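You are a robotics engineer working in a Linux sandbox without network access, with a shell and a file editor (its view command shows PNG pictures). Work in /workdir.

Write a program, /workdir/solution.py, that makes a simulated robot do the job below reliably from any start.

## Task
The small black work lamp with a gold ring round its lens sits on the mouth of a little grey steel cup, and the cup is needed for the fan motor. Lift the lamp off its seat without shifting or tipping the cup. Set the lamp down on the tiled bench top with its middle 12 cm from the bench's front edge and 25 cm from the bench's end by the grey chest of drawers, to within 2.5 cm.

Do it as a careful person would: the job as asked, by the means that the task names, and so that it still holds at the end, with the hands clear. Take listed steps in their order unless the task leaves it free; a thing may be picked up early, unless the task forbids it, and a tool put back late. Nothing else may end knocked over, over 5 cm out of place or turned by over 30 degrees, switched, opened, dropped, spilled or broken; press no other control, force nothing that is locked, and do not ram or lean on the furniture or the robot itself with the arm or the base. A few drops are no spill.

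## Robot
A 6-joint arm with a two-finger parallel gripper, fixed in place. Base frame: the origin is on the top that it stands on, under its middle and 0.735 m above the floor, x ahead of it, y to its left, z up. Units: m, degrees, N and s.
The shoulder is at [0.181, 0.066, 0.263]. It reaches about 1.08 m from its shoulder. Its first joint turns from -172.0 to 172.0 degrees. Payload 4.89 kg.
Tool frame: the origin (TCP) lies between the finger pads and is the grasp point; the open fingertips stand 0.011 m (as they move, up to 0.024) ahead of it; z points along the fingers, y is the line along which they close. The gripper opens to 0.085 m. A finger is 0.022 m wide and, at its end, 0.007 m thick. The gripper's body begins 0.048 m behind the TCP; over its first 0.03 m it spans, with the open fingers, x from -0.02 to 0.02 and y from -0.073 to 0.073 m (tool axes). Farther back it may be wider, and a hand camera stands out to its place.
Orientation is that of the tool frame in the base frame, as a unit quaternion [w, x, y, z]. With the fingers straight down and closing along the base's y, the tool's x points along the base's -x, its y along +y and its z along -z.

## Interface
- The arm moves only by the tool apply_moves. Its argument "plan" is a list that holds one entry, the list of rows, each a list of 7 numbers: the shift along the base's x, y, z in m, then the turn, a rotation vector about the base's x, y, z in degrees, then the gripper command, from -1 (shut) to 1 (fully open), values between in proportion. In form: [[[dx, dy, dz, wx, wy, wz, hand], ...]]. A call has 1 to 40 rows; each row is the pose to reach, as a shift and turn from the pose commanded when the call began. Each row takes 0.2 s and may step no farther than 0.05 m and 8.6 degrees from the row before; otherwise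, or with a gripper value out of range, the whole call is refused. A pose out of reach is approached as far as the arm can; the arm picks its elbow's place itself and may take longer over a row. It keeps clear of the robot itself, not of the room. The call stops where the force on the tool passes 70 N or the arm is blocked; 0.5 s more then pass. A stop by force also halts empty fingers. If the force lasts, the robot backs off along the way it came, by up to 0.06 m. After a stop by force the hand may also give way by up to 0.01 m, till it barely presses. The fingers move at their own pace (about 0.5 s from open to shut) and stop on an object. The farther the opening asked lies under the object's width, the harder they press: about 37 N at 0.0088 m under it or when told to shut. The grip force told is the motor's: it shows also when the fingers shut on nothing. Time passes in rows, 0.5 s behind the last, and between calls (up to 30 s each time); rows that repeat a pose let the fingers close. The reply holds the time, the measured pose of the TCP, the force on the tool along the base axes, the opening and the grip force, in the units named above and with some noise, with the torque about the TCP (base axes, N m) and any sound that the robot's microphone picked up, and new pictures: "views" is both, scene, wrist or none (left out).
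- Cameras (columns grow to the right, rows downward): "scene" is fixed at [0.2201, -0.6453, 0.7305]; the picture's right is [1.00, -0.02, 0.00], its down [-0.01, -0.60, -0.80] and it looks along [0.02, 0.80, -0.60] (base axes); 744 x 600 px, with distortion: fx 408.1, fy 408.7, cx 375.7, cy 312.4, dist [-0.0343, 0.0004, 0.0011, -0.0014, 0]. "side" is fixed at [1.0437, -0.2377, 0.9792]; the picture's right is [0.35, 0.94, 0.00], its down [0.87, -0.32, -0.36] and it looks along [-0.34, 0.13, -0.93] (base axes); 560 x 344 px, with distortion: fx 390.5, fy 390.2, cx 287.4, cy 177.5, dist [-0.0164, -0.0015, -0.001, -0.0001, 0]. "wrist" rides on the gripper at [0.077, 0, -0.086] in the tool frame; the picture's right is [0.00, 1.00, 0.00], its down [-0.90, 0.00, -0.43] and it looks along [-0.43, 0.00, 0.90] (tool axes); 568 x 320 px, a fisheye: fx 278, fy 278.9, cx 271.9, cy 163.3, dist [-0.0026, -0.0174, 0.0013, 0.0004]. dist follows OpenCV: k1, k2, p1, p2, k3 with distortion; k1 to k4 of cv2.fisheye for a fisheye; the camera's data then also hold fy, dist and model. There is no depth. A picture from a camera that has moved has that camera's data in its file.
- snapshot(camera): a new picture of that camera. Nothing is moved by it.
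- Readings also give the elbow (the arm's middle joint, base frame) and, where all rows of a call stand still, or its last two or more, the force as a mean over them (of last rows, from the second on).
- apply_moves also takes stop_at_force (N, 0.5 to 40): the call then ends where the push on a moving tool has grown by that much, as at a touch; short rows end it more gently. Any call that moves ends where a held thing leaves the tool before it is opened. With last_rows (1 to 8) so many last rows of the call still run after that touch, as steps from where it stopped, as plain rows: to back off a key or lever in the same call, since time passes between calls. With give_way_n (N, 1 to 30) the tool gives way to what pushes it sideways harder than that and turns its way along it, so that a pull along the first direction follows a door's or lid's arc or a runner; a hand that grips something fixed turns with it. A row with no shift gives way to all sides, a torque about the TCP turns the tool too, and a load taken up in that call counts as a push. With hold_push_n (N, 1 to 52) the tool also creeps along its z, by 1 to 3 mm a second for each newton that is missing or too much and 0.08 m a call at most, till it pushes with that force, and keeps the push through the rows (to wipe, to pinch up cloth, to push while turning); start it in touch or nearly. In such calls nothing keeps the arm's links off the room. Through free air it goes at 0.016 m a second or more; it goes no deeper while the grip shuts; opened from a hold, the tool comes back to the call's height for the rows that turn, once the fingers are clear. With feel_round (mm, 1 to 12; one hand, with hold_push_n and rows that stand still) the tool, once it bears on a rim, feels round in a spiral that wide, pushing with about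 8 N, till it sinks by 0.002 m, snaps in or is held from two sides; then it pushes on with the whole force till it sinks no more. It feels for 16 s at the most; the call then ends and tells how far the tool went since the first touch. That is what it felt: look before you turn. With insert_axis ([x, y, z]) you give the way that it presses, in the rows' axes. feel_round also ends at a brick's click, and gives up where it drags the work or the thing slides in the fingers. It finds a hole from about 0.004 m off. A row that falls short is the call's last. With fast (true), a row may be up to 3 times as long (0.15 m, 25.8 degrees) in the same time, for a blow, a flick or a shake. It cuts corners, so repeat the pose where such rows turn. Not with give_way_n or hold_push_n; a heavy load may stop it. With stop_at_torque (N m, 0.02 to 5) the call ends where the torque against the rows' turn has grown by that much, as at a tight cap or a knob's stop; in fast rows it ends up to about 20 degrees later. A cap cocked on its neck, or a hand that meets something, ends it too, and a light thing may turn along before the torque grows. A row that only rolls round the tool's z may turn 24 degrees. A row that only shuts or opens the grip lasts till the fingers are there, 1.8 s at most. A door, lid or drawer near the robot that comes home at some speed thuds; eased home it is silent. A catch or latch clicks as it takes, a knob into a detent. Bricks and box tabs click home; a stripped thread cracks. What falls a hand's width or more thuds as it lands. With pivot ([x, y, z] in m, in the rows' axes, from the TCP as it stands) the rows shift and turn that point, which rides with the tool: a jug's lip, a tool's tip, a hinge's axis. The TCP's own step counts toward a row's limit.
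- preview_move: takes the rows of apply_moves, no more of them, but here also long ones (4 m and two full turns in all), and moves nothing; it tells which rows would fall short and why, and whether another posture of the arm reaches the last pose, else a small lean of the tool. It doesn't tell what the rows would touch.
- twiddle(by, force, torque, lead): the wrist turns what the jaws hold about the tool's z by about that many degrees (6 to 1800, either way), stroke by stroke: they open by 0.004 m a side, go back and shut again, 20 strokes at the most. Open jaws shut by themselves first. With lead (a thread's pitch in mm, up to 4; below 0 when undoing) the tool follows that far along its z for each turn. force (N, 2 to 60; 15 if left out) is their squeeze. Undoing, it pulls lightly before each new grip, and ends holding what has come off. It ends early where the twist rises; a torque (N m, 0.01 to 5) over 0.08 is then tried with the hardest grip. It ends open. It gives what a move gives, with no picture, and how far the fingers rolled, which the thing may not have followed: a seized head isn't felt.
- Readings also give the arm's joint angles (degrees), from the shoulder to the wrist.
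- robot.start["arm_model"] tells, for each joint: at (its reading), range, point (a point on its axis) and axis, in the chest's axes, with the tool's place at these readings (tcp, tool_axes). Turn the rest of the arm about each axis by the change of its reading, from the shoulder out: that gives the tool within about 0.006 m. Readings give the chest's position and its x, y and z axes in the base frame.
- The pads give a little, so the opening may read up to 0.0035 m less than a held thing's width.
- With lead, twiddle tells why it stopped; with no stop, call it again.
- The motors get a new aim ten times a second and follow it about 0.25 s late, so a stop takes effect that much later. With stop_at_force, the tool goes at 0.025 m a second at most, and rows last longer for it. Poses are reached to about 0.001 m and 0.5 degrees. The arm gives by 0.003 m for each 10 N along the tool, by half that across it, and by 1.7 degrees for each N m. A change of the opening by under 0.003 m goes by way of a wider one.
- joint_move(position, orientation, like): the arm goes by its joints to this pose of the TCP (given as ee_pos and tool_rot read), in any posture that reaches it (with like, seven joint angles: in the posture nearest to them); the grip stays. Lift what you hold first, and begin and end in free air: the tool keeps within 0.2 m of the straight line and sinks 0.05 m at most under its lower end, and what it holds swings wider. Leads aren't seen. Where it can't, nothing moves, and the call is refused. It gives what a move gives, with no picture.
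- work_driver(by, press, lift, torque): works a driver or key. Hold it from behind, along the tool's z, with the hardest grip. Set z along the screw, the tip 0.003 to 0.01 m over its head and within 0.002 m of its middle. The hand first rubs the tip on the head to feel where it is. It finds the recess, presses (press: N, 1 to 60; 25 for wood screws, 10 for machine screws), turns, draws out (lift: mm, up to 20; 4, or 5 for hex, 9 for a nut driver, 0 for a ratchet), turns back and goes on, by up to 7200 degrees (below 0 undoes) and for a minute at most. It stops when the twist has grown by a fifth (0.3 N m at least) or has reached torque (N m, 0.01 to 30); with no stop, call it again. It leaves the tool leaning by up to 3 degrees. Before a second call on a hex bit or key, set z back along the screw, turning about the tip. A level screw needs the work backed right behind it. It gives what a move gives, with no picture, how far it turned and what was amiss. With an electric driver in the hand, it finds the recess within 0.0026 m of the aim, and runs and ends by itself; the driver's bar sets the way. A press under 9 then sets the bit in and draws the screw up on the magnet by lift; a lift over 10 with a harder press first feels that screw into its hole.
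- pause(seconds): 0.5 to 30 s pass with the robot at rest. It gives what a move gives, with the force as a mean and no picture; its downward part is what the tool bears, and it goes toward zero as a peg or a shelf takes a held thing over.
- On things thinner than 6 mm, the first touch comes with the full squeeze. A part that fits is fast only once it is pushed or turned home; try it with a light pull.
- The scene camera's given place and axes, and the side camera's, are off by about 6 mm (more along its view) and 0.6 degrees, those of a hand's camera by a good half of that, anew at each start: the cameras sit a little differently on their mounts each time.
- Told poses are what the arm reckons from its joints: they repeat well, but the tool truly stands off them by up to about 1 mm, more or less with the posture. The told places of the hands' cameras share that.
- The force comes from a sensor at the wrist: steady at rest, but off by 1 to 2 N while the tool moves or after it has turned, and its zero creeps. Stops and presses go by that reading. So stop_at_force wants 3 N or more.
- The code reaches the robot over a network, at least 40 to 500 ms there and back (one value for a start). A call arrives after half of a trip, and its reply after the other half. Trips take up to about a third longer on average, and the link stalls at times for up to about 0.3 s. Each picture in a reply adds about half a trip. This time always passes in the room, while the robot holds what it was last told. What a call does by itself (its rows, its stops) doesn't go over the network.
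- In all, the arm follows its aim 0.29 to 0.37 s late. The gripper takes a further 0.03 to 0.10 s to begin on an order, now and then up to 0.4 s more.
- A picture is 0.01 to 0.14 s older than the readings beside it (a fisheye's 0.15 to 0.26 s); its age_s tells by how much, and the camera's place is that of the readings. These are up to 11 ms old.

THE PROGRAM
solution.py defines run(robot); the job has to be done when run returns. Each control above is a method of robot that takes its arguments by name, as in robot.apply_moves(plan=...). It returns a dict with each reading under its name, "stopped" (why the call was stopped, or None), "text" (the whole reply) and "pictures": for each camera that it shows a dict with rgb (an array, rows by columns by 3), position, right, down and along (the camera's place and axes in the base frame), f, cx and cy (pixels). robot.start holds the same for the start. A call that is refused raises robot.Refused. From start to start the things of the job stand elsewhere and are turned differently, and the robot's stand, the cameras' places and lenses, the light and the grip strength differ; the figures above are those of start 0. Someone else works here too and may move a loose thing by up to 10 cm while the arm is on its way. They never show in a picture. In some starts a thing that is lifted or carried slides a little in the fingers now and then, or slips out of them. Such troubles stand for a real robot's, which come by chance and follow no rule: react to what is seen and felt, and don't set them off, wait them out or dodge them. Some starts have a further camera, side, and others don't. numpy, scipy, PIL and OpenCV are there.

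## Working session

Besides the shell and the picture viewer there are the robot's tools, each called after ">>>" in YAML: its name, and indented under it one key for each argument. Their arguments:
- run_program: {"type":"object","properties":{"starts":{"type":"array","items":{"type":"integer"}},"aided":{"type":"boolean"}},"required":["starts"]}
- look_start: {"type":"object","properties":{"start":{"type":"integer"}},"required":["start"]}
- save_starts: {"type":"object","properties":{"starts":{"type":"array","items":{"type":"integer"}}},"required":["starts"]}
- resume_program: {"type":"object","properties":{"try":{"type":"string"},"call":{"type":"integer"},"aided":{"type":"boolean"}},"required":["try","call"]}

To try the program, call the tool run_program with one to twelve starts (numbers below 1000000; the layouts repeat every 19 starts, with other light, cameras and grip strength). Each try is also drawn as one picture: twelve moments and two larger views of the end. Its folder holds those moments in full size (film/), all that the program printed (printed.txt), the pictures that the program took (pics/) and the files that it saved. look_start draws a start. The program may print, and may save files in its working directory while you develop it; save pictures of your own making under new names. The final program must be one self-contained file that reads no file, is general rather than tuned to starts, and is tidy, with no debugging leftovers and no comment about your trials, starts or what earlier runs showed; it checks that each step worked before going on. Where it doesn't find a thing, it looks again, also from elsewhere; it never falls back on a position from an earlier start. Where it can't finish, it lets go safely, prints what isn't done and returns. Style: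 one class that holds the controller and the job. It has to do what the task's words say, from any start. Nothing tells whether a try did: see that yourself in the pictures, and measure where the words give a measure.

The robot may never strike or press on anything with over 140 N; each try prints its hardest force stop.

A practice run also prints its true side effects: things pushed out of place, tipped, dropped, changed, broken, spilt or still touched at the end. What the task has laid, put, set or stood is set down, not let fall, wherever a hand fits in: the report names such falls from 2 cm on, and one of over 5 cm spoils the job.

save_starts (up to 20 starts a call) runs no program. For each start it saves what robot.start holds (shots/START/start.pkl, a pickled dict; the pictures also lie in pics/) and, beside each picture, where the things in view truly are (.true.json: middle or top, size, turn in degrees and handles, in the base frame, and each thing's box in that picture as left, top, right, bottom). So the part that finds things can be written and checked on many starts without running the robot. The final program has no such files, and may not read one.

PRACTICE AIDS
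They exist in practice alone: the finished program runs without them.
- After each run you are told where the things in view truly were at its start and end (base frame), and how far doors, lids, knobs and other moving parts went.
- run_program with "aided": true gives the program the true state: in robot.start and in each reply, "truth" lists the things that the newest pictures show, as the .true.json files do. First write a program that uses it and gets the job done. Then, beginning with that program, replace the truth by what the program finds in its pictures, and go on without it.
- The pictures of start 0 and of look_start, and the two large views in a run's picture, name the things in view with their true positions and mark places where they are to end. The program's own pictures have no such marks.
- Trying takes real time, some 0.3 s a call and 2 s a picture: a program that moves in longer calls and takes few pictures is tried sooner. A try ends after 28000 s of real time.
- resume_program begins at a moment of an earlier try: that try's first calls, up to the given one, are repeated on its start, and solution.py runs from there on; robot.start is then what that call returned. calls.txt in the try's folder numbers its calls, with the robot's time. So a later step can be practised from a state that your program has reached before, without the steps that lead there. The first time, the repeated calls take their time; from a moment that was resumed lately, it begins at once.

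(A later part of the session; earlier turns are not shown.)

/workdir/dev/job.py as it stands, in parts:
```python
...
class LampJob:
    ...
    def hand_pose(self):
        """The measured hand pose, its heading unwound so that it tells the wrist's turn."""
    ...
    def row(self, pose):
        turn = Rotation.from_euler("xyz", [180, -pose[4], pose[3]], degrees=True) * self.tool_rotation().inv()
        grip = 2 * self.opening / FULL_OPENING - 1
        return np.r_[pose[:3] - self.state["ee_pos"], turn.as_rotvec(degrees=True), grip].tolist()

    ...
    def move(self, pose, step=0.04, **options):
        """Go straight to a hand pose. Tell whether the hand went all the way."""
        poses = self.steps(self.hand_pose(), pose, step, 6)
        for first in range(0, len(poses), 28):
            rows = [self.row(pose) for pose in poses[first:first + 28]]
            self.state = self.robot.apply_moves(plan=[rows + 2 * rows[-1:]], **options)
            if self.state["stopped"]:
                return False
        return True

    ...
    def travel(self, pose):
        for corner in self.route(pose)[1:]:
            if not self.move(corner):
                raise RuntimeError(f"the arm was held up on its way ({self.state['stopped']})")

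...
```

>>> run_program:
  starts: [0,9]

```text
start 0: the program ran to its end; ended at 92 s after 69 calls; force stops 0; side effects: none; picture: runs/007_start0/film.png
truly, at the start (base frame, m): small work lamp middle [0.763, -0.006, 0.038], turned 0.0 degrees; tiled bench top top [0.35, 0.0, 0.0], turned 0.0 degrees
truly, at the end (base frame, m): small work lamp middle [1.088, -0.01, 0.016], turned -1.0 degrees; tiled bench top top [0.35, 0.0, 0.0], turned 0.0 degrees; steel motor cap middle [0.763, 0.0, 0.011], turned 0.0 degrees; fan cord middle [0.837, 0.273, 0.007]; soldering gun plug middle [0.424, 0.168, 0.039], turned -9.0 degrees; power strip switch middle [0.43, 0.2, 0.03], turned to 12.0 degrees (shut -12.0, open 12.0); fan plug middle [0.655, 0.372, 0.034], turned -10.0 degrees; soldering gun cord middle [0.421, 0.229, 0.023]; steel cap middle [0.577, 0.341, 0.008], turned 0.0 degrees; power strip middle [0.437, 0.247, 0.014], turned -9.0 degrees; block battery middle [1.03, 0.209, 0.01], turned 170.0 degrees; socket block middle [0.655, 0.372, 0.012], turned -10.0 degrees; thermostat middle [0.586, 0.39, 0.055], turned 35.0 degrees
truly, parts that move: power strip switch turns from -12 (shut) to 12 (open) degrees: 12 at the start, 12 to 12 on the way, 12 at the end; work lamp button slides from 0 (shut) to 2 (open) mm: -0 at the start, -0 to -0 on the way, -0 at the end
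The lamp stands on the bench, 2 mm from its place.
The cup stands where it stood.

start 9: the program ran to its end; ended at 75 s after 61 calls; force stops 0; side effects: none; picture: runs/007_start9/film.png
truly, at the start (base frame, m): small work lamp middle [1.015, -0.006, 0.038], turned 0.0 degrees; tiled bench top top [0.35, 0.0, 0.0], turned 0.0 degrees; soldering gun plug middle [0.424, 0.168, 0.039], turned -9.0 degrees; power strip switch middle [0.43, 0.2, 0.03], turned to 12.0 degrees (shut -12.0, open 12.0); soldering gun cord middle [0.421, 0.229, 0.023]; power strip middle [0.437, 0.247, 0.014], turned -9.0 degrees; steel cap middle [0.577, 0.341, 0.008], turned 0.0 degrees; steel wire middle [0.5, 0.397, 0.047], turned 0.0 degrees; thermostat middle [0.586, 0.39, 0.055], turned 35.0 degrees; red analogue probe middle [0.466, 0.381, 0.049], turned -71.0 degrees; fan plug middle [0.655, 0.372, 0.034], turned -10.0 degrees; red multimeter probe middle [0.284, 0.32, 0.004], turned 160.0 degrees; black analogue probe middle [0.371, 0.403, 0.049], turned -148.0 degrees; screw middle [0.495, 0.445, 0.062], turned -28.0 degrees; brass fitting middle [0.547, 0.443, 0.063], turned 23.0 degrees; socket block middle [0.655, 0.372, 0.012], turned -10.0 degrees
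truly, at the end (base frame, m): small work lamp middle [1.088, -0.01, 0.016], turned 1.0 degrees; tiled bench top top [0.35, 0.0, 0.0], turned 0.0 degrees; steel motor cap middle [1.015, 0.0, 0.011], turned 0.0 degrees; block battery middle [1.03, 0.209, 0.01], turned 170.0 degrees; block battery middle [1.09, 0.209, 0.01], turned -170.0 degrees; fan cord middle [0.837, 0.273, 0.007]; cartridge fuse middle [1.03, 0.298, 0.006], turned 0.0 degrees; cartridge fuse middle [1.091, 0.298, 0.006], turned 20.0 degrees; dusting brush middle [1.218, 0.239, 0.006], turned 80.0 degrees
truly, parts that move: power strip switch turns from -12 (shut) to 12 (open) degrees: 12 at the start, 12 to 12 on the way, 12 at the end; work lamp button slides from 0 (shut) to 2 (open) mm: -0 at the start, -0 to -0 on the way, -0 at the end
The lamp stands on the bench, 0 mm from its place.
The cup stands where it stood.
```

```bash
cd /workdir && cut -c1-260 runs/007_start9/log.txt
```

```text
move ([0.66, 0.0, 0.2, 180.0, 0.0]) -> True t=2.5 at [0.6602, 0.0003, 0.1998, 179.8854, 0.1146] w=0.0852 f=[-0.01, -0.47, 0.72]  []
move ([0.72, 0.0, 0.2, 179.8854, 0.1146]) -> True t=4.5 at [0.7198, -0.0006, 0.2002, 179.8854, 0.2292] w=0.0852 f=[-0.1, -0.13, 0.78]  []
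move ([0.72, 0.0, 0.2, 90.0, 18.0]) -> True t=8.8 at [0.7197, 0.0001, 0.2001, 90.0926, 17.8189] w=0.0852 f=[-2.02, -0.96, 1.07]  []
move ([0.72, 0.0, 0.2, 90.0, 18.0]) -> True t=10.2 at [0.7206, -0.0001, 0.2, 90.0926, 17.8189] w=0.0852 f=[-2.17, -0.82, 1.12]  []
move ([0.72, 0.0, 0.2, 90.0926, 17.8189]) -> True t=11.9 at [0.7198, 0.0002, 0.2, 90.0926, 17.8189] w=0.0852 f=[-1.84, -0.4, 1.14]  []
move ([0.72, 0.0, 0.2, 3.0, 36.0]) -> True t=16.1 at [0.7202, 0.0004, 0.2001, 2.8638, 36.2512] w=0.0852 f=[-3.68, -1.37, 1.18]  []
move ([0.72, -0.02, 0.2, 3.0, 36.0]) -> True t=17.5 at [0.7198, -0.0204, 0.1999, 2.7911, 35.7835] w=0.0852 f=[-3.67, -0.67, 0.76]  []
move ([0.88, -0.04, 0.17, 3.0, 36.0]) -> True t=20.0 at [0.8801, -0.0396, 0.17, 3.3361, 36.1409] w=0.0852 f=[-2.84, -1.17, 1.08]  []
move ([1.04, 0.03, 0.27, 5.0, 45.0]) -> True t=22.8 at [1.0396, 0.0302, 0.2702, 4.9806, 45.074] w=0.0852 f=[-3.39, -0.81, 1.28]  []
move ([1.07, -0.08, 0.21, 0.0, 45.0]) -> True t=25.1 at [1.0705, -0.0809, 0.2096, -0.106, 44.6667] w=0.0852 f=[-3.34, -0.92, 1.07]  []
calibrate ((v v v v v v)) -> True [-0.001, 0.0001, -0.0041, 0.0104, -0.0012, -0.0027]
find_goal ((v v v v v v)) -> [1.0865, -0.0125] 
spot_lamp ((v) 0.3500) -> ([1.0111, -0.0032, 0.0156] R[-0.0, 3.0, -1.0]) (0.7595)
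move ([0.9361, -0.0032, 0.11, 2.821, 36.0]) -> True t=30.3 at [0.9357, -0.0026, 0.1104, 2.8628, 36.3601] w=0.0852 f=[-3.8, -0.84, 0.59]  []
move ([1.0061, -0.0032, 0.097, 2.821, 36.0]) -> True t=32.3 at [1.0055, -0.0034, 0.0969, 2.8287, 35.8861] w=0.0852 f=[-2.36, -1.04, 0.92]  []
spot_lamp ((v v) 0.5000) -> ([1.0134, -0.0086, 0.0372] R[1.0, 1.0, 0.0]) (0.7572 0.8222)
find_cup ([1.0134, -0.0026] ([1.0134, -0.0086, 0.0372] R[1.0, 1.0, 0.0])) -> ([1.014, -0.0025] True) 
move ([1.0082, -0.0086, 0.0953, 0.0715, 36.0]) -> True t=34.5 at [1.0092, -0.0083, 0.0952, 0.106, 35.8908] w=0.0852 f=[-3.16, -1.44, 0.93]  []
set_opening (0.0650) -> None t=36.5 at [1.0092, -0.0083, 0.0951, 0.106, 35.8908] w=0.0653 f=[-3.36, -1.29, 0.98]  []
see_again (([1.0134, -0.0086, 0.0372] R[1.0, 1.0, 0.0])) -> ([1.0134, -0.0084, 0.0378] R[1.0, 1.0, 0.0]) 0.80
move ([1.0082, -0.0086, 0.0503, 0.0715, 36.0] 0.0050) -> True t=39.7 at [1.008, -0.0086, 0.05, 0.1475, 35.8902] w=0.0653 f=[-0.1, 0.13, 0.07]  []
see_again (([1.0134, -0.0086, 0.0372] R[1.0, 1.0, 0.0])) -> ([1.0136, -0.0091, 0.0379] R[1.0, 0.0, 0.0]) 0.82
move ([1.0084, -0.0091, 0.0503, 0.0715, 36.0]) -> True t=41.3 at [1.008, -0.0096, 0.0502, 0.0358, 36.3625] w=0.0653 f=[-0.05, 0.46, 0.03]  []
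set_opening (0.0300) -> None t=43.9 at [1.0079, -0.0096, 0.0502, 0.0715, 36.3624] w=0.0408 f=[-0.38, 0.19, 0.44]  []
pick_up (([1.0134, -0.0086, 0.0372] R[1.0, 1.0, 0.0])) -> True 
heading_at_goal () -> 0.0715 
move ([1.0079, -0.0096, 0.068, 0.0715, 36.3624] 0.0040) -> True t=46.2 at [1.008, -0.0098, 0.0684, 0.0358, 36.3625] w=0.0408 f=[0.04, 0.37, -0.95]  []
see_in_hand () -> ([1.014, -0.0109, 0.056] R[1.0, 0.0, 0.0]) 0.80[-0.0025, 0.0012, 0.0135]
move ([1.0805, -0.0114, 0.0684, 0.0715, 36.3625] 0.0200) -> True t=48.5 at [1.0805, -0.0108, 0.0686, 0.0715, 36.3624] w=0.0408 f=[-0.06, 0.49, -0.71]  []
see_in_hand () -> ([1.0866, -0.0125, 0.0557] R[1.0, 0.0, 0.0]) 0.82[-0.0027, 0.0017, 0.014]
move ([1.0805, -0.0108, 0.0213, 0.0715, 36.3624] 0.0015) -> False t=56.1 at [1.0805, -0.011, 0.0282, 0.1109, 36.2522] w=0.0408 f=[0.26, -0.21, 2.49] stopped in row 30: the force on the tool changed by as much as was asked; the commanded pose now lies on the ro
set_opening (0.0650) -> None t=58.9 at [1.0805, -0.011, 0.0279, 0.0753, 36.216] w=0.0647 f=[0.74, 0.09, 1.16]  []
move ([1.0805, -0.011, 0.099, 0.0753, 36.216] 0.0120) -> True t=61.3 at [1.0809, -0.0111, 0.0991, 0.1446, 36.2537] w=0.0647 f=[0.46, -0.08, 0.04]  []
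set_opening (0.0850) -> None t=64.2 at [1.0809, -0.0111, 0.0989, 0.1446, 36.2537] w=0.0848 f=[0.74, 0.01, 0.15]  []
spot_lamp ((v) 0.3500) -> ([1.0866, -0.0125, 0.0151] R[0.0, 1.0, 1.0]) (0.7830)
move ([1.0116, -0.0125, 0.11, 2.3428, 36.0]) -> True t=66.5 at [1.0114, -0.0127, 0.1102, 2.0651, 36.0011] w=0.0848 f=[-0.32, 0.61, 0.61]  []
move ([1.0816, -0.0125, 0.097, 2.3428, 36.0]) -> True t=68.4 at [1.0809, -0.0122, 0.0964, 2.5717, 36.0029] w=0.0848 f=[1.54, 0.09, 0.59]  []
spot_lamp ((v v) 0.5000) -> ([1.0867, -0.0123, 0.0145] R[1.0, 1.0, 1.0]) (0.7514 0.8194)
move ([0.939, -0.0025, 0.11, 2.8611, 36.0]) -> True t=71.2 at [0.9401, -0.0023, 0.1108, 3.085, 36.1288] w=0.0848 f=[-0.27, 0.3, 0.57]  []
move ([1.009, -0.0025, 0.097, 2.8611, 36.0]) -> True t=73.1 at [1.0081, -0.0025, 0.0961, 2.5689, 36.0096] w=0.0848 f=[1.01, -0.01, 0.65]  []
find_cup ([1.014, -0.0025]) -> ([1.0139, -0.0019] True) 
set_opening (0.0850) -> None t=73.1 at [1.0081, -0.0025, 0.0961, 2.5689, 36.0096] w=0.0848 f=[1.01, -0.01, 0.65]  []
move ([0.9577, -0.0025, 0.2, 2.5689, 36.0096]) -> True t=75.3 at [0.9583, -0.0028, 0.2004, 2.5009, 35.9981] w=0.0848 f=[0.1, 0.16, 0.53]  []
```

View /workdir/runs/007_start9/film.png

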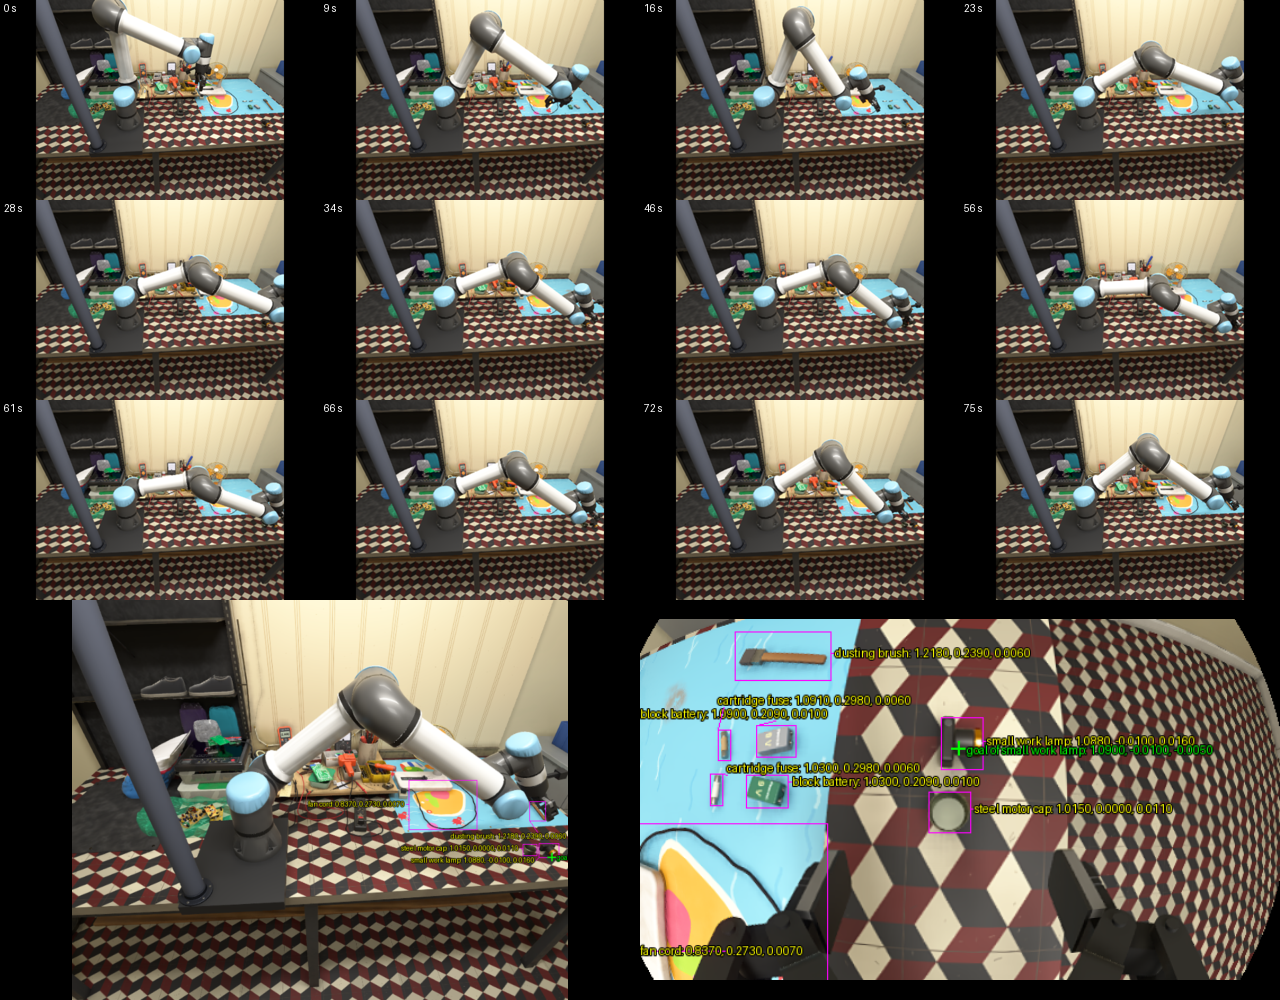

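```bash
cd /workdir/dev && python3 - <<'E'
s=open('job.py').read()
s=s.replace('''pose, step, 6)
        for first in range(0, len(poses), 28):
            rows = [self.row(pose) for pose in poses[first:first + 28]]''','''pose, step, 4.5)
        for first in range(0, len(poses), 38):
            rows = [self.row(pose) for pose in poses[first:first + 38]]''')
s=s.replace('''            if not self.move(corner):
''','''            there = np.allclose(corner, self.hand_pose(), rtol=0, atol=np.array([0.002, 0.002, 0.002, 1, 1]))
            if not there and not self.move(corner):
''')
open('job.py','w').write(s)
E
cat job.py wrap.py > ../solution.py
cat > summ.py <<'E'
import sys,glob,re,numpy as np
for f in sorted(glob.glob(f'/workdir/runs/{sys.argv[1]}_*/log.txt')):
    L=open(f).read().split('\n')
    held=np.array([eval(l[l.rindex('['):]) for l in L if l.startswith('see_in_hand') and 'None' not in l] or [[0,0,0]])*1000
    two=[float(x) for l in L if l.startswith('spot_lamp ((v v)') and 'None' not in l for x in l[l.rindex('(')+1:-1].split()]
    lk=[float(re.search(r'\) (0\.\d\d)(\[|$)',l).group(1)) for l in L if l.startswith('see_') and 'None' not in l]
    print(f.split('/')[3],'picks',''.join(l.split('-> ')[1][0] for l in L if l.startswith('pick_up')),'goal',[l.split('-> ')[1].strip() for l in L if l.startswith('find_goal')],'slide',np.ptp(held,axis=0).round(1),held[0].round(1),'like %.2f %.2f'%(min(two or [0]),min(lk or [0])),'None',[l.split()[0] for l in L if '-> None' in l and not l.startswith(('set_open','spot_lamp ((v) '))],'unreach',sum(l.startswith('can_reach') for l in L),'snd',set(l[l.rindex('['):] for l in L if l.startswith(('move','set_o')))-{'[]'})
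E
```

```text
(no output)
```

>>> run_program:
  starts: [3,14,37,12,100,101,102,103,104,105,106,107]

```text
start 3: the program ran to its end; ended at 79 s after 69 calls; force stops 0; side effects: none; picture: runs/008_start3/film.png
truly, at the start (base frame, m): small work lamp middle [0.689, -0.006, 0.038], turned 0.0 degrees; tiled bench top top [0.35, 0.0, 0.0], turned 0.0 degrees; soldering gun plug middle [0.424, 0.168, 0.039], turned -9.0 degrees; power strip switch middle [0.43, 0.2, 0.03], turned to 12.0 degrees (shut -12.0, open 12.0); soldering gun cord middle [0.421, 0.229, 0.023]; power strip middle [0.437, 0.247, 0.014], turned -9.0 degrees; steel wire middle [0.5, 0.397, 0.047], turned 0.0 degrees; red analogue probe middle [0.466, 0.381, 0.049], turned -71.0 degrees; thermostat middle [0.586, 0.39, 0.055], turned 35.0 degrees; steel cap middle [0.577, 0.341, 0.008], turned 0.0 degrees; black analogue probe middle [0.371, 0.403, 0.049], turned -148.0 degrees; steel motor cap middle [0.689, 0.0, 0.011], turned 0.0 degrees; paper scrap middle [0.381, 0.416, 0.045], its own corners [[0.368, 0.381, 0.045], [0.411, 0.394, 0.045], [0.394, 0.452, 0.045], [0.351, 0.439, 0.045]], 100% lying open; red multimeter probe middle [0.284, 0.32, 0.004], turned 160.0 degrees; brass fitting middle [0.547, 0.443, 0.063], turned 23.0 degrees; fan plug middle [0.655, 0.372, 0.034], turned -10.0 degrees
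truly, at the end (base frame, m): small work lamp middle [1.09, -0.011, 0.016], turned 0.0 degrees; tiled bench top top [0.35, 0.0, 0.0], turned 0.0 degrees; steel motor cap middle [0.689, 0.0, 0.011], turned 0.0 degrees; soldering gun plug middle [0.424, 0.168, 0.039], turned -9.0 degrees; power strip switch middle [0.43, 0.2, 0.03], turned to 12.0 degrees (shut -12.0, open 12.0); soldering gun cord middle [0.421, 0.229, 0.023]; power strip middle [0.437, 0.247, 0.014], turned -9.0 degrees; fan cord middle [0.837, 0.273, 0.007]; steel cap middle [0.577, 0.341, 0.008], turned 0.0 degrees; fan plug middle [0.655, 0.372, 0.034], turned -10.0 degrees; socket block middle [0.655, 0.372, 0.012], turned -10.0 degrees; thermostat middle [0.586, 0.39, 0.055], turned 35.0 degrees; washer middle [0.545, 0.407, 0.046], turned 0.0 degrees; steel wire middle [0.5, 0.397, 0.047], turned 0.0 degrees
truly, parts that move: power strip switch turns from -12 (shut) to 12 (open) degrees: 12 at the start, 12 to 12 on the way, 12 at the end; work lamp button slides from 0 (shut) to 2 (open) mm: -0 at the start, -0 to -0 on the way, -0 at the end
The lamp stands on the bench, 1 mm from its place.
The cup stands where it stood.

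start 14: the program ran to its end; ended at 99 s after 69 calls; force stops 0; side effects: none; picture: runs/008_start14/film.png
truly, at the start (base frame, m): small work lamp middle [0.679, -0.006, 0.038], turned 0.0 degrees; tiled bench top top [0.35, 0.0, 0.0], turned 0.0 degrees; stout screwdriver middle [0.568, 0.488, 0.099], turned 50.0 degrees; steel wire middle [0.5, 0.397, 0.047], turned 0.0 degrees; red analogue probe middle [0.466, 0.381, 0.049], turned -71.0 degrees; thermostat middle [0.586, 0.39, 0.055], turned 35.0 degrees; brass fitting middle [0.547, 0.443, 0.063], turned 23.0 degrees; small flat screwdriver middle [0.531, 0.493, 0.07], turned -5.0 degrees; soldering gun trigger middle [0.397, 0.488, 0.1], slid to -0.0 (shut 0.0, open 0.004); screw middle [0.486, 0.474, 0.058], turned -90.0 degrees; screw middle [0.484, 0.486, 0.065], turned -93.0 degrees; small flat screwdriver middle [0.532, 0.492, 0.056], turned 0.0 degrees; screw middle [0.503, 0.475, 0.057], turned 93.0 degrees; small flat screwdriver middle [0.571, 0.492, 0.056], turned -1.0 degrees; soldering gun middle [0.391, 0.497, 0.106], turned 2.0 degrees; fine flat screwdriver middle [0.536, 0.608, 0.131], turned -3.0 degrees
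truly, at the end (base frame, m): small work lamp middle [1.087, -0.011, 0.016], turned -1.0 degrees; tiled bench top top [0.35, 0.0, 0.0], turned 0.0 degrees; steel motor cap middle [0.679, 0.0, 0.011], turned 0.0 degrees; soldering gun plug middle [0.424, 0.168, 0.039], turned -9.0 degrees; power strip switch middle [0.43, 0.2, 0.03], turned to 12.0 degrees (shut -12.0, open 12.0); soldering gun cord middle [0.421, 0.229, 0.023]; power strip middle [0.437, 0.247, 0.014], turned -9.0 degrees; fan cord middle [0.837, 0.273, 0.007]; steel cap middle [0.577, 0.341, 0.008], turned 0.0 degrees; fan plug middle [0.655, 0.372, 0.034], turned -10.0 degrees; socket block middle [0.655, 0.372, 0.012], turned -10.0 degrees; thermostat middle [0.586, 0.39, 0.055], turned 35.0 degrees; washer middle [0.545, 0.407, 0.046], turned 0.0 degrees; steel wire middle [0.5, 0.397, 0.047], turned 0.0 degrees
truly, parts that move: soldering gun trigger slides from 0 (shut) to 4 (open) mm: -0 at the start, -0 to -0 on the way, -0 at the end; power strip switch turns from -12 (shut) to 12 (open) degrees: 12 at the start, 12 to 12 on the way, 12 at the end; work lamp button slides from 0 (shut) to 2 (open) mm: -0 at the start, -0 to -0 on the way, -0 at the end
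The lamp stands on the bench, 2 mm from its place.
The cup stands where it stood.

start 37: the program ran to its end; ended at 85 s after 65 calls; force stops 0; side effects: none; picture: runs/008_start37/film.png
truly, at the start (base frame, m): small work lamp middle [0.87, 0.066, 0.038], turned 0.0 degrees; tiled bench top top [0.35, 0.0, 0.0], turned 0.0 degrees; soldering gun plug middle [0.424, 0.168, 0.039], turned -9.0 degrees; power strip switch middle [0.43, 0.2, 0.03], turned to 12.0 degrees (shut -12.0, open 12.0); soldering gun cord middle [0.421, 0.229, 0.023]; steel motor cap middle [0.87, 0.072, 0.011], turned 0.0 degrees; power strip middle [0.437, 0.247, 0.014], turned -9.0 degrees; steel cap middle [0.577, 0.341, 0.008], turned 0.0 degrees; fan plug middle [0.655, 0.372, 0.034], turned -10.0 degrees; thermostat middle [0.586, 0.39, 0.055], turned 35.0 degrees; fan cord middle [0.837, 0.273, 0.007]; socket block middle [0.655, 0.372, 0.012], turned -10.0 degrees; washer middle [0.545, 0.407, 0.046], turned 0.0 degrees; steel wire middle [0.5, 0.397, 0.047], turned 0.0 degrees; washer middle [0.529, 0.409, 0.046], turned 0.0 degrees; red analogue probe middle [0.466, 0.381, 0.049], turned -71.0 degrees
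truly, at the end (base frame, m): small work lamp middle [1.09, -0.009, 0.016], turned 1.0 degrees; tiled bench top top [0.35, 0.0, 0.0], turned 0.0 degrees; steel motor cap middle [0.87, 0.072, 0.011], turned 0.0 degrees; fan cord middle [0.837, 0.273, 0.007]; block battery middle [1.03, 0.209, 0.01], turned 170.0 degrees; block battery middle [1.09, 0.209, 0.01], turned -170.0 degrees; cartridge fuse middle [1.03, 0.298, 0.006], turned 0.0 degrees; fan plug middle [0.655, 0.372, 0.034], turned -10.0 degrees; socket block middle [0.655, 0.372, 0.012], turned -10.0 degrees; cartridge fuse middle [1.091, 0.298, 0.006], turned 20.0 degrees; steel cap middle [0.577, 0.341, 0.008], turned 0.0 degrees; thermostat middle [0.586, 0.39, 0.055], turned 35.0 degrees; soldering gun plug middle [0.424, 0.168, 0.039], turned -9.0 degrees; fan dial middle [0.792, 0.479, 0.034], turned to 90.0 degrees (shut 90.0, open 180.0)
truly, parts that move: power strip switch turns from -12 (shut) to 12 (open) degrees: 12 at the start, 12 to 12 on the way, 12 at the end; work lamp button slides from 0 (shut) to 2 (open) mm: -0 at the start, -0 to -0 on the way, -0 at the end; fan dial turns from 90 (shut) to 180 (open) degrees: 90 at the start, 90 to 90 on the way, 90 at the end
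The lamp stands on the bench, 1 mm from its place.
The cup stands where it stood.

start 12: the program ran to its end; ended at 75 s after 59 calls; force stops 0; side effects: none; picture: runs/008_start12/film.png
truly, at the start (base frame, m): small work lamp middle [1.023, -0.006, 0.038], turned 0.0 degrees; tiled bench top top [0.35, 0.0, 0.0], turned 0.0 degrees; soldering gun plug middle [0.424, 0.168, 0.039], turned -9.0 degrees; power strip switch middle [0.43, 0.2, 0.03], turned to 12.0 degrees (shut -12.0, open 12.0); soldering gun cord middle [0.421, 0.229, 0.023]; power strip middle [0.437, 0.247, 0.014], turned -9.0 degrees; steel cap middle [0.577, 0.341, 0.008], turned 0.0 degrees; red multimeter probe middle [0.284, 0.32, 0.004], turned 160.0 degrees; steel wire middle [0.5, 0.397, 0.047], turned 0.0 degrees; red analogue probe middle [0.466, 0.381, 0.049], turned -71.0 degrees; thermostat middle [0.586, 0.39, 0.055], turned 35.0 degrees; black analogue probe middle [0.371, 0.403, 0.049], turned -148.0 degrees; paper scrap middle [0.381, 0.416, 0.045], its own corners [[0.368, 0.381, 0.045], [0.411, 0.394, 0.045], [0.394, 0.452, 0.045], [0.351, 0.439, 0.045]], 100% lying open; fan plug middle [0.655, 0.372, 0.034], turned -10.0 degrees; red clip lead middle [0.222, 0.317, 0.015]; screw middle [0.495, 0.445, 0.062], turned -28.0 degrees
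truly, at the end (base frame, m): small work lamp middle [1.09, -0.008, 0.016], turned 0.0 degrees; tiled bench top top [0.35, 0.0, 0.0], turned 0.0 degrees; steel motor cap middle [1.023, 0.0, 0.011], turned 0.0 degrees; block battery middle [1.03, 0.209, 0.01], turned 170.0 degrees; block battery middle [1.09, 0.209, 0.01], turned -170.0 degrees; fan cord middle [0.837, 0.273, 0.007]; cartridge fuse middle [1.03, 0.298, 0.006], turned 0.0 degrees; cartridge fuse middle [1.091, 0.298, 0.006], turned 20.0 degrees; dusting brush middle [1.218, 0.239, 0.006], turned 80.0 degrees
truly, parts that move: power strip switch turns from -12 (shut) to 12 (open) degrees: 12 at the start, 12 to 12 on the way, 12 at the end; work lamp button slides from 0 (shut) to 2 (open) mm: -0 at the start, -0 to -0 on the way, -0 at the end
The lamp stands on the bench, 1 mm from its place.
The cup stands where it stood.

start 100: the program ran to its end; ended at 87 s after 67 calls; force stops 0; side effects: none; picture: runs/008_start100/film.png
truly, at the start (base frame, m): small work lamp middle [0.814, -0.006, 0.038], turned 0.0 degrees; tiled bench top top [0.35, 0.0, 0.0], turned 0.0 degrees
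truly, at the end (base frame, m): small work lamp middle [1.09, -0.008, 0.016], turned 0.0 degrees; tiled bench top top [0.35, 0.0, 0.0], turned 0.0 degrees; steel motor cap middle [0.814, 0.0, 0.011], turned 0.0 degrees; fan cord middle [0.837, 0.273, 0.007]; block battery middle [1.03, 0.209, 0.01], turned 170.0 degrees; soldering gun plug middle [0.424, 0.168, 0.039], turned -9.0 degrees; fan plug middle [0.655, 0.372, 0.034], turned -10.0 degrees; power strip switch middle [0.43, 0.2, 0.03], turned to 12.0 degrees (shut -12.0, open 12.0); block battery middle [1.09, 0.209, 0.01], turned -170.0 degrees; socket block middle [0.655, 0.372, 0.012], turned -10.0 degrees; steel cap middle [0.577, 0.341, 0.008], turned 0.0 degrees; cartridge fuse middle [1.03, 0.298, 0.006], turned 0.0 degrees
truly, parts that move: power strip switch turns from -12 (shut) to 12 (open) degrees: 12 at the start, 12 to 12 on the way, 12 at the end; work lamp button slides from 0 (shut) to 2 (open) mm: -0 at the start, -0 to -0 on the way, -0 at the end
The lamp stands on the bench, 1 mm from its place.
The cup stands where it stood.

start 101: the program ran to its end; ended at 67 s after 63 calls; force stops 0; side effects: none; picture: runs/008_start101/film.png
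truly, at the start (base frame, m): small work lamp middle [0.977, -0.006, 0.038], turned 0.0 degrees; tiled bench top top [0.35, 0.0, 0.0], turned 0.0 degrees; soldering gun plug middle [0.424, 0.168, 0.039], turned -9.0 degrees; power strip switch middle [0.43, 0.2, 0.03], turned to 12.0 degrees (shut -12.0, open 12.0); soldering gun cord middle [0.421, 0.229, 0.023]; power strip middle [0.437, 0.247, 0.014], turned -9.0 degrees
truly, at the end (base frame, m): small work lamp middle [1.09, -0.009, 0.016], turned 0.0 degrees; tiled bench top top [0.35, 0.0, 0.0], turned 0.0 degrees; steel motor cap middle [0.977, 0.0, 0.011], turned 0.0 degrees; block battery middle [1.03, 0.209, 0.01], turned 170.0 degrees; block battery middle [1.09, 0.209, 0.01], turned -170.0 degrees; fan cord middle [0.837, 0.273, 0.007]; cartridge fuse middle [1.03, 0.298, 0.006], turned 0.0 degrees; cartridge fuse middle [1.091, 0.298, 0.006], turned 20.0 degrees; dusting brush middle [1.218, 0.239, 0.006], turned 80.0 degrees
truly, parts that move: power strip switch turns from -12 (shut) to 12 (open) degrees: 12 at the start, 12 to 12 on the way, 12 at the end; work lamp button slides from 0 (shut) to 2 (open) mm: -0 at the start, -0 to -0 on the way, -0 at the end
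The lamp stands on the bench, 1 mm from its place.
The cup stands where it stood.

start 102: the program ran to its end; ended at 79 s after 65 calls; force stops 0; side effects: none; picture: runs/008_start102/film.png
truly, at the start (base frame, m): small work lamp middle [0.92, -0.006, 0.038], turned 0.0 degrees; tiled bench top top [0.35, 0.0, 0.0], turned 0.0 degrees; power strip switch middle [0.43, 0.2, 0.03], turned to 12.0 degrees (shut -12.0, open 12.0); soldering gun plug middle [0.424, 0.168, 0.039], turned -9.0 degrees; soldering gun cord middle [0.421, 0.229, 0.023]; power strip middle [0.437, 0.247, 0.014], turned -9.0 degrees; red analogue probe middle [0.466, 0.381, 0.049], turned -71.0 degrees; steel wire middle [0.5, 0.397, 0.047], turned 0.0 degrees; black analogue probe middle [0.371, 0.403, 0.049], turned -148.0 degrees; paper scrap middle [0.381, 0.416, 0.045], its own corners [[0.368, 0.381, 0.045], [0.411, 0.394, 0.045], [0.394, 0.452, 0.045], [0.351, 0.439, 0.045]], 100% lying open; soldering gun trigger middle [0.397, 0.488, 0.1], slid to -0.0 (shut 0.0, open 0.004); white connector middle [0.35, 0.43, 0.051], turned 0.0 degrees; thermostat middle [0.586, 0.39, 0.055], turned 35.0 degrees; brass fitting middle [0.547, 0.443, 0.063], turned 23.0 degrees; red multimeter probe middle [0.284, 0.32, 0.004], turned 160.0 degrees; power circuit board middle [0.289, 0.444, 0.094], turned 13.0 degrees
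truly, at the end (base frame, m): small work lamp middle [1.09, -0.011, 0.016], turned 0.0 degrees; tiled bench top top [0.35, 0.0, 0.0], turned 0.0 degrees; steel motor cap middle [0.92, 0.0, 0.011], turned 0.0 degrees; block battery middle [1.03, 0.209, 0.01], turned 170.0 degrees; fan cord middle [0.837, 0.273, 0.007]; block battery middle [1.09, 0.209, 0.01], turned -170.0 degrees; cartridge fuse middle [1.03, 0.298, 0.006], turned 0.0 degrees; cartridge fuse middle [1.091, 0.298, 0.006], turned 20.0 degrees
truly, parts that move: power strip switch turns from -12 (shut) to 12 (open) degrees: 12 at the start, 12 to 12 on the way, 12 at the end; soldering gun trigger slides from 0 (shut) to 4 (open) mm: -0 at the start, -0 to -0 on the way, -0 at the end; work lamp button slides from 0 (shut) to 2 (open) mm: -0 at the start, -0 to -0 on the way, -0 at the end
The lamp stands on the bench, 1 mm from its place.
The cup stands where it stood.

start 103: the program ran to its end; ended at 78 s after 63 calls; force stops 0; side effects: none; picture: runs/008_start103/film.png
truly, at the start (base frame, m): small work lamp middle [0.965, -0.006, 0.038], turned 0.0 degrees; tiled bench top top [0.35, 0.0, 0.0], turned 0.0 degrees; soldering gun plug middle [0.424, 0.168, 0.039], turned -9.0 degrees; power strip switch middle [0.43, 0.2, 0.03], turned to 12.0 degrees (shut -12.0, open 12.0); soldering gun cord middle [0.421, 0.229, 0.023]; power strip middle [0.437, 0.247, 0.014], turned -9.0 degrees; red analogue probe middle [0.466, 0.381, 0.049], turned -71.0 degrees; steel wire middle [0.5, 0.397, 0.047], turned 0.0 degrees; steel cap middle [0.577, 0.341, 0.008], turned 0.0 degrees; red multimeter probe middle [0.284, 0.32, 0.004], turned 160.0 degrees; thermostat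 middle [0.586, 0.39, 0.055], turned 35.0 degrees; black analogue probe middle [0.371, 0.403, 0.049], turned -148.0 degrees; paper scrap middle [0.381, 0.416, 0.045], its own corners [[0.368, 0.381, 0.045], [0.411, 0.394, 0.045], [0.394, 0.452, 0.045], [0.351, 0.439, 0.045]], 100% lying open; fan plug middle [0.655, 0.372, 0.034], turned -10.0 degrees; screw middle [0.488, 0.452, 0.064], turned -130.0 degrees; brass fitting middle [0.547, 0.443, 0.063], turned 23.0 degrees
truly, at the end (base frame, m): small work lamp middle [1.09, -0.009, 0.016], turned 0.0 degrees; tiled bench top top [0.35, 0.0, 0.0], turned 0.0 degrees; steel motor cap middle [0.965, 0.0, 0.011], turned 0.0 degrees; block battery middle [1.03, 0.209, 0.01], turned 170.0 degrees; block battery middle [1.09, 0.209, 0.01], turned -170.0 degrees; fan cord middle [0.837, 0.273, 0.007]; cartridge fuse middle [1.03, 0.298, 0.006], turned 0.0 degrees; cartridge fuse middle [1.091, 0.298, 0.006], turned 20.0 degrees; dusting brush middle [1.218, 0.239, 0.006], turned 80.0 degrees
truly, parts that move: power strip switch turns from -12 (shut) to 12 (open) degrees: 12 at the start, 12 to 12 on the way, 12 at the end; work lamp button slides from 0 (shut) to 2 (open) mm: -0 at the start, -0 to -0 on the way, -0 at the end
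The lamp stands on the bench, 1 mm from its place.
The cup stands where it stood.

start 104: the program ran to its end; ended at 63 s after 57 calls; force stops 0; side effects: none; picture: runs/008_start104/film.png
truly, at the start (base frame, m): small work lamp middle [1.015, -0.006, 0.038], turned 0.0 degrees; tiled bench top top [0.35, 0.0, 0.0], turned 0.0 degrees; soldering gun plug middle [0.424, 0.168, 0.039], turned -9.0 degrees; power strip switch middle [0.43, 0.2, 0.03], turned to 12.0 degrees (shut -12.0, open 12.0); soldering gun cord middle [0.421, 0.229, 0.023]; power strip middle [0.437, 0.247, 0.014], turned -9.0 degrees; fan plug middle [0.655, 0.372, 0.034], turned -10.0 degrees; steel cap middle [0.577, 0.341, 0.008], turned 0.0 degrees; thermostat middle [0.586, 0.39, 0.055], turned 35.0 degrees; fan cord middle [0.837, 0.273, 0.007]; socket block middle [0.655, 0.372, 0.012], turned -10.0 degrees
truly, at the end (base frame, m): small work lamp middle [1.105, -0.007, 0.016], turned 19.0 degrees; tiled bench top top [0.35, 0.0, 0.0], turned 0.0 degrees; steel motor cap middle [1.015, 0.0, 0.011], turned 0.0 degrees; block battery middle [1.03, 0.209, 0.01], turned 170.0 degrees; block battery middle [1.09, 0.209, 0.01], turned -170.0 degrees; fan cord middle [0.837, 0.273, 0.007]; cartridge fuse middle [1.03, 0.298, 0.006], turned 0.0 degrees; cartridge fuse middle [1.091, 0.298, 0.006], turned 20.0 degrees; dusting brush middle [1.218, 0.239, 0.006], turned 80.0 degrees
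truly, parts that move: power strip switch turns from -12 (shut) to 12 (open) degrees: 12 at the start, 12 to 12 on the way, 12 at the end; work lamp button slides from 0 (shut) to 2 (open) mm: -0 at the start, -0 to -0 on the way, -0 at the end
The lamp stands on the bench, 15 mm from its place.
The cup stands where it stood.

start 105: the program ran to its end; ended at 82 s after 63 calls; force stops 0; side effects: none; picture: runs/008_start105/film.png
truly, at the start (base frame, m): small work lamp middle [0.843, -0.006, 0.038], turned 0.0 degrees; tiled bench top top [0.25, 0.0, 0.0], turned 0.0 degrees; thermostat middle [0.486, 0.39, 0.055], turned 35.0 degrees; steel wire middle [0.4, 0.397, 0.047], turned 0.0 degrees; power strip switch middle [0.33, 0.2, 0.03], turned to 12.0 degrees (shut -12.0, open 12.0); red analogue probe middle [0.366, 0.381, 0.049], turned -71.0 degrees; soldering gun plug middle [0.324, 0.168, 0.039], turned -9.0 degrees; soldering gun cord middle [0.321, 0.229, 0.023]; power strip middle [0.337, 0.247, 0.014], turned -9.0 degrees; brass fitting middle [0.447, 0.443, 0.063], turned 23.0 degrees; screw middle [0.395, 0.445, 0.062], turned -28.0 degrees; steel cap middle [0.477, 0.341, 0.008], turned 0.0 degrees; stout screwdriver middle [0.468, 0.488, 0.099], turned 50.0 degrees; screw middle [0.388, 0.452, 0.064], turned -130.0 degrees; screw middle [0.386, 0.449, 0.058], turned 89.0 degrees; fan plug middle [0.555, 0.372, 0.034], turned -10.0 degrees
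truly, at the end (base frame, m): small work lamp middle [0.988, -0.007, 0.016], turned 0.0 degrees; tiled bench top top [0.25, 0.0, 0.0], turned 0.0 degrees; steel motor cap middle [0.843, 0.0, 0.011], turned 0.0 degrees; block battery middle [0.93, 0.209, 0.01], turned 170.0 degrees; fan cord middle [0.737, 0.273, 0.007]; block battery middle [0.99, 0.209, 0.01], turned -170.0 degrees; cartridge fuse middle [0.93, 0.298, 0.006], turned 0.0 degrees; cartridge fuse middle [0.991, 0.298, 0.006], turned 20.0 degrees
truly, parts that move: power strip switch turns from -12 (shut) to 12 (open) degrees: 12 at the start, 12 to 12 on the way, 12 at the end; work lamp button slides from 0 (shut) to 2 (open) mm: -0 at the start, -0 to -0 on the way, -0 at the end
The lamp stands on the bench, 1 mm from its place.
The cup stands where it stood.

start 106: the program ran to its end; ended at 77 s after 67 calls; force stops 0; side effects: none; picture: runs/008_start106/film.png
truly, at the start (base frame, m): small work lamp middle [0.762, -0.006, 0.038], turned 0.0 degrees; tiled bench top top [0.35, 0.0, 0.0], turned 0.0 degrees; steel motor cap middle [0.762, 0.0, 0.011], turned 0.0 degrees
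truly, at the end (base frame, m): small work lamp middle [1.088, -0.011, 0.016], turned 0.0 degrees; tiled bench top top [0.35, 0.0, 0.0], turned 0.0 degrees; steel motor cap middle [0.762, -0.001, 0.011], turned 1.0 degrees; fan cord middle [0.837, 0.273, 0.007]; soldering gun plug middle [0.424, 0.168, 0.039], turned -9.0 degrees; fan plug middle [0.655, 0.372, 0.034], turned -10.0 degrees; soldering gun cord middle [0.421, 0.229, 0.023]; steel cap middle [0.577, 0.341, 0.008], turned 0.0 degrees; power strip middle [0.437, 0.247, 0.014], turned -9.0 degrees; block battery middle [1.03, 0.209, 0.01], turned 170.0 degrees; socket block middle [0.655, 0.372, 0.012], turned -10.0 degrees; thermostat middle [0.586, 0.39, 0.055], turned 35.0 degrees
truly, parts that move: power strip switch turns from -12 (shut) to 12 (open) degrees: 12 at the start, 12 to 12 on the way, 12 at the end; work lamp button slides from 0 (shut) to 2 (open) mm: -0 at the start, -0 to -0 on the way, -0 at the end
The lamp stands on the bench, 3 mm from its place.
The cup stands where it stood.

start 107: the program ran to its end; ended at 72 s after 59 calls; force stops 0; side effects: none; picture: runs/008_start107/film.png
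truly, at the start (base frame, m): small work lamp middle [1.023, -0.006, 0.038], turned 0.0 degrees; tiled bench top top [0.35, 0.0, 0.0], turned 0.0 degrees; soldering gun plug middle [0.424, 0.168, 0.039], turned -9.0 degrees; power strip switch middle [0.43, 0.2, 0.03], turned to 12.0 degrees (shut -12.0, open 12.0); soldering gun cord middle [0.421, 0.229, 0.023]; power strip middle [0.437, 0.247, 0.014], turned -9.0 degrees
truly, at the end (base frame, m): small work lamp middle [1.089, -0.009, 0.016], turned 0.0 degrees; tiled bench top top [0.35, 0.0, 0.0], turned 0.0 degrees; steel motor cap middle [1.023, 0.0, 0.011], turned 0.0 degrees; block battery middle [1.03, 0.209, 0.01], turned 170.0 degrees; block battery middle [1.09, 0.209, 0.01], turned -170.0 degrees; fan cord middle [0.837, 0.273, 0.007]; cartridge fuse middle [1.03, 0.298, 0.006], turned 0.0 degrees; cartridge fuse middle [1.091, 0.298, 0.006], turned 20.0 degrees; dusting brush middle [1.218, 0.239, 0.006], turned 80.0 degrees
truly, parts that move: power strip switch turns from -12 (shut) to 12 (open) degrees: 12 at the start, 12 to 12 on the way, 12 at the end; work lamp button slides from 0 (shut) to 2 (open) mm: -0 at the start, -0 to -0 on the way, -0 at the end
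The lamp stands on the bench, 1 mm from its place.
The cup stands where it stood.
```

```bash
cd /workdir/dev && python3 summ.py 008
```

```text
008_start100 picks T goal ['[1.0905, -0.0095]'] slide [2.2 0.4 2.2] [-3.2  0.9 13.8] like 0.76 0.74 None [] unreach 0 snd set()
008_start101 picks T goal ['[1.092, -0.0097]'] slide [0.7 0.4 0.4] [-2.6  0.  13. ] like 0.79 0.83 None [] unreach 0 snd set()
008_start102 picks T goal ['[1.0905, -0.0099]'] slide [1.1 0.5 1.3] [-3.1 -0.3 12.8] like 0.80 0.79 None [] unreach 0 snd set()
008_start103 picks T goal ['[1.0895, -0.0095]'] slide [1.6 0.4 1. ] [-3.5  0.4 12.7] like 0.75 0.75 None [] unreach 0 snd set()
008_start104 picks T goal ['[1.0905, -0.0095]'] slide [0. 0. 0.] [-2.8  0.1 13.2] like 0.74 0.81 None [] unreach 0 snd set()
008_start105 picks T goal ['[0.9895, -0.0075]'] slide [1.  0.1 1.1] [-3.3  0.5 13.5] like 0.71 0.79 None [] unreach 0 snd set()
008_start106 picks T goal ['[1.091, -0.0127]'] slide [4.  0.3 6.4] [-2.9  1.5 14.2] like 0.72 0.76 None [] unreach 0 snd set()
008_start107 picks T goal ['[1.09, -0.0097]'] slide [1.  0.2 0.4] [-3.3 -0.  13.4] like 0.76 0.79 None [] unreach 0 snd set()
008_start12 picks T goal ['[1.0915, -0.0115]'] slide [0.  0.3 0.2] [-2.9  2.  13.8] like 0.79 0.70 None [] unreach 0 snd set()
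008_start14 picks T goal ['[1.088, -0.0107]'] slide [1.4 0.5 0.8] [-2.7  0.8 14.2] like 0.77 0.74 None [] unreach 0 snd set()
008_start3 picks T goal ['[1.089, -0.0097]'] slide [1.3 0.6 0.8] [-2.  -0.1 14.1] like 0.74 0.78 None [] unreach 0 snd set()
008_start37 picks T goal ['[1.0905, -0.0125]'] slide [2.3 0.6 2.3] [-4.4  1.4 15.1] like 0.76 0.75 None [] unreach 0 snd set()
```

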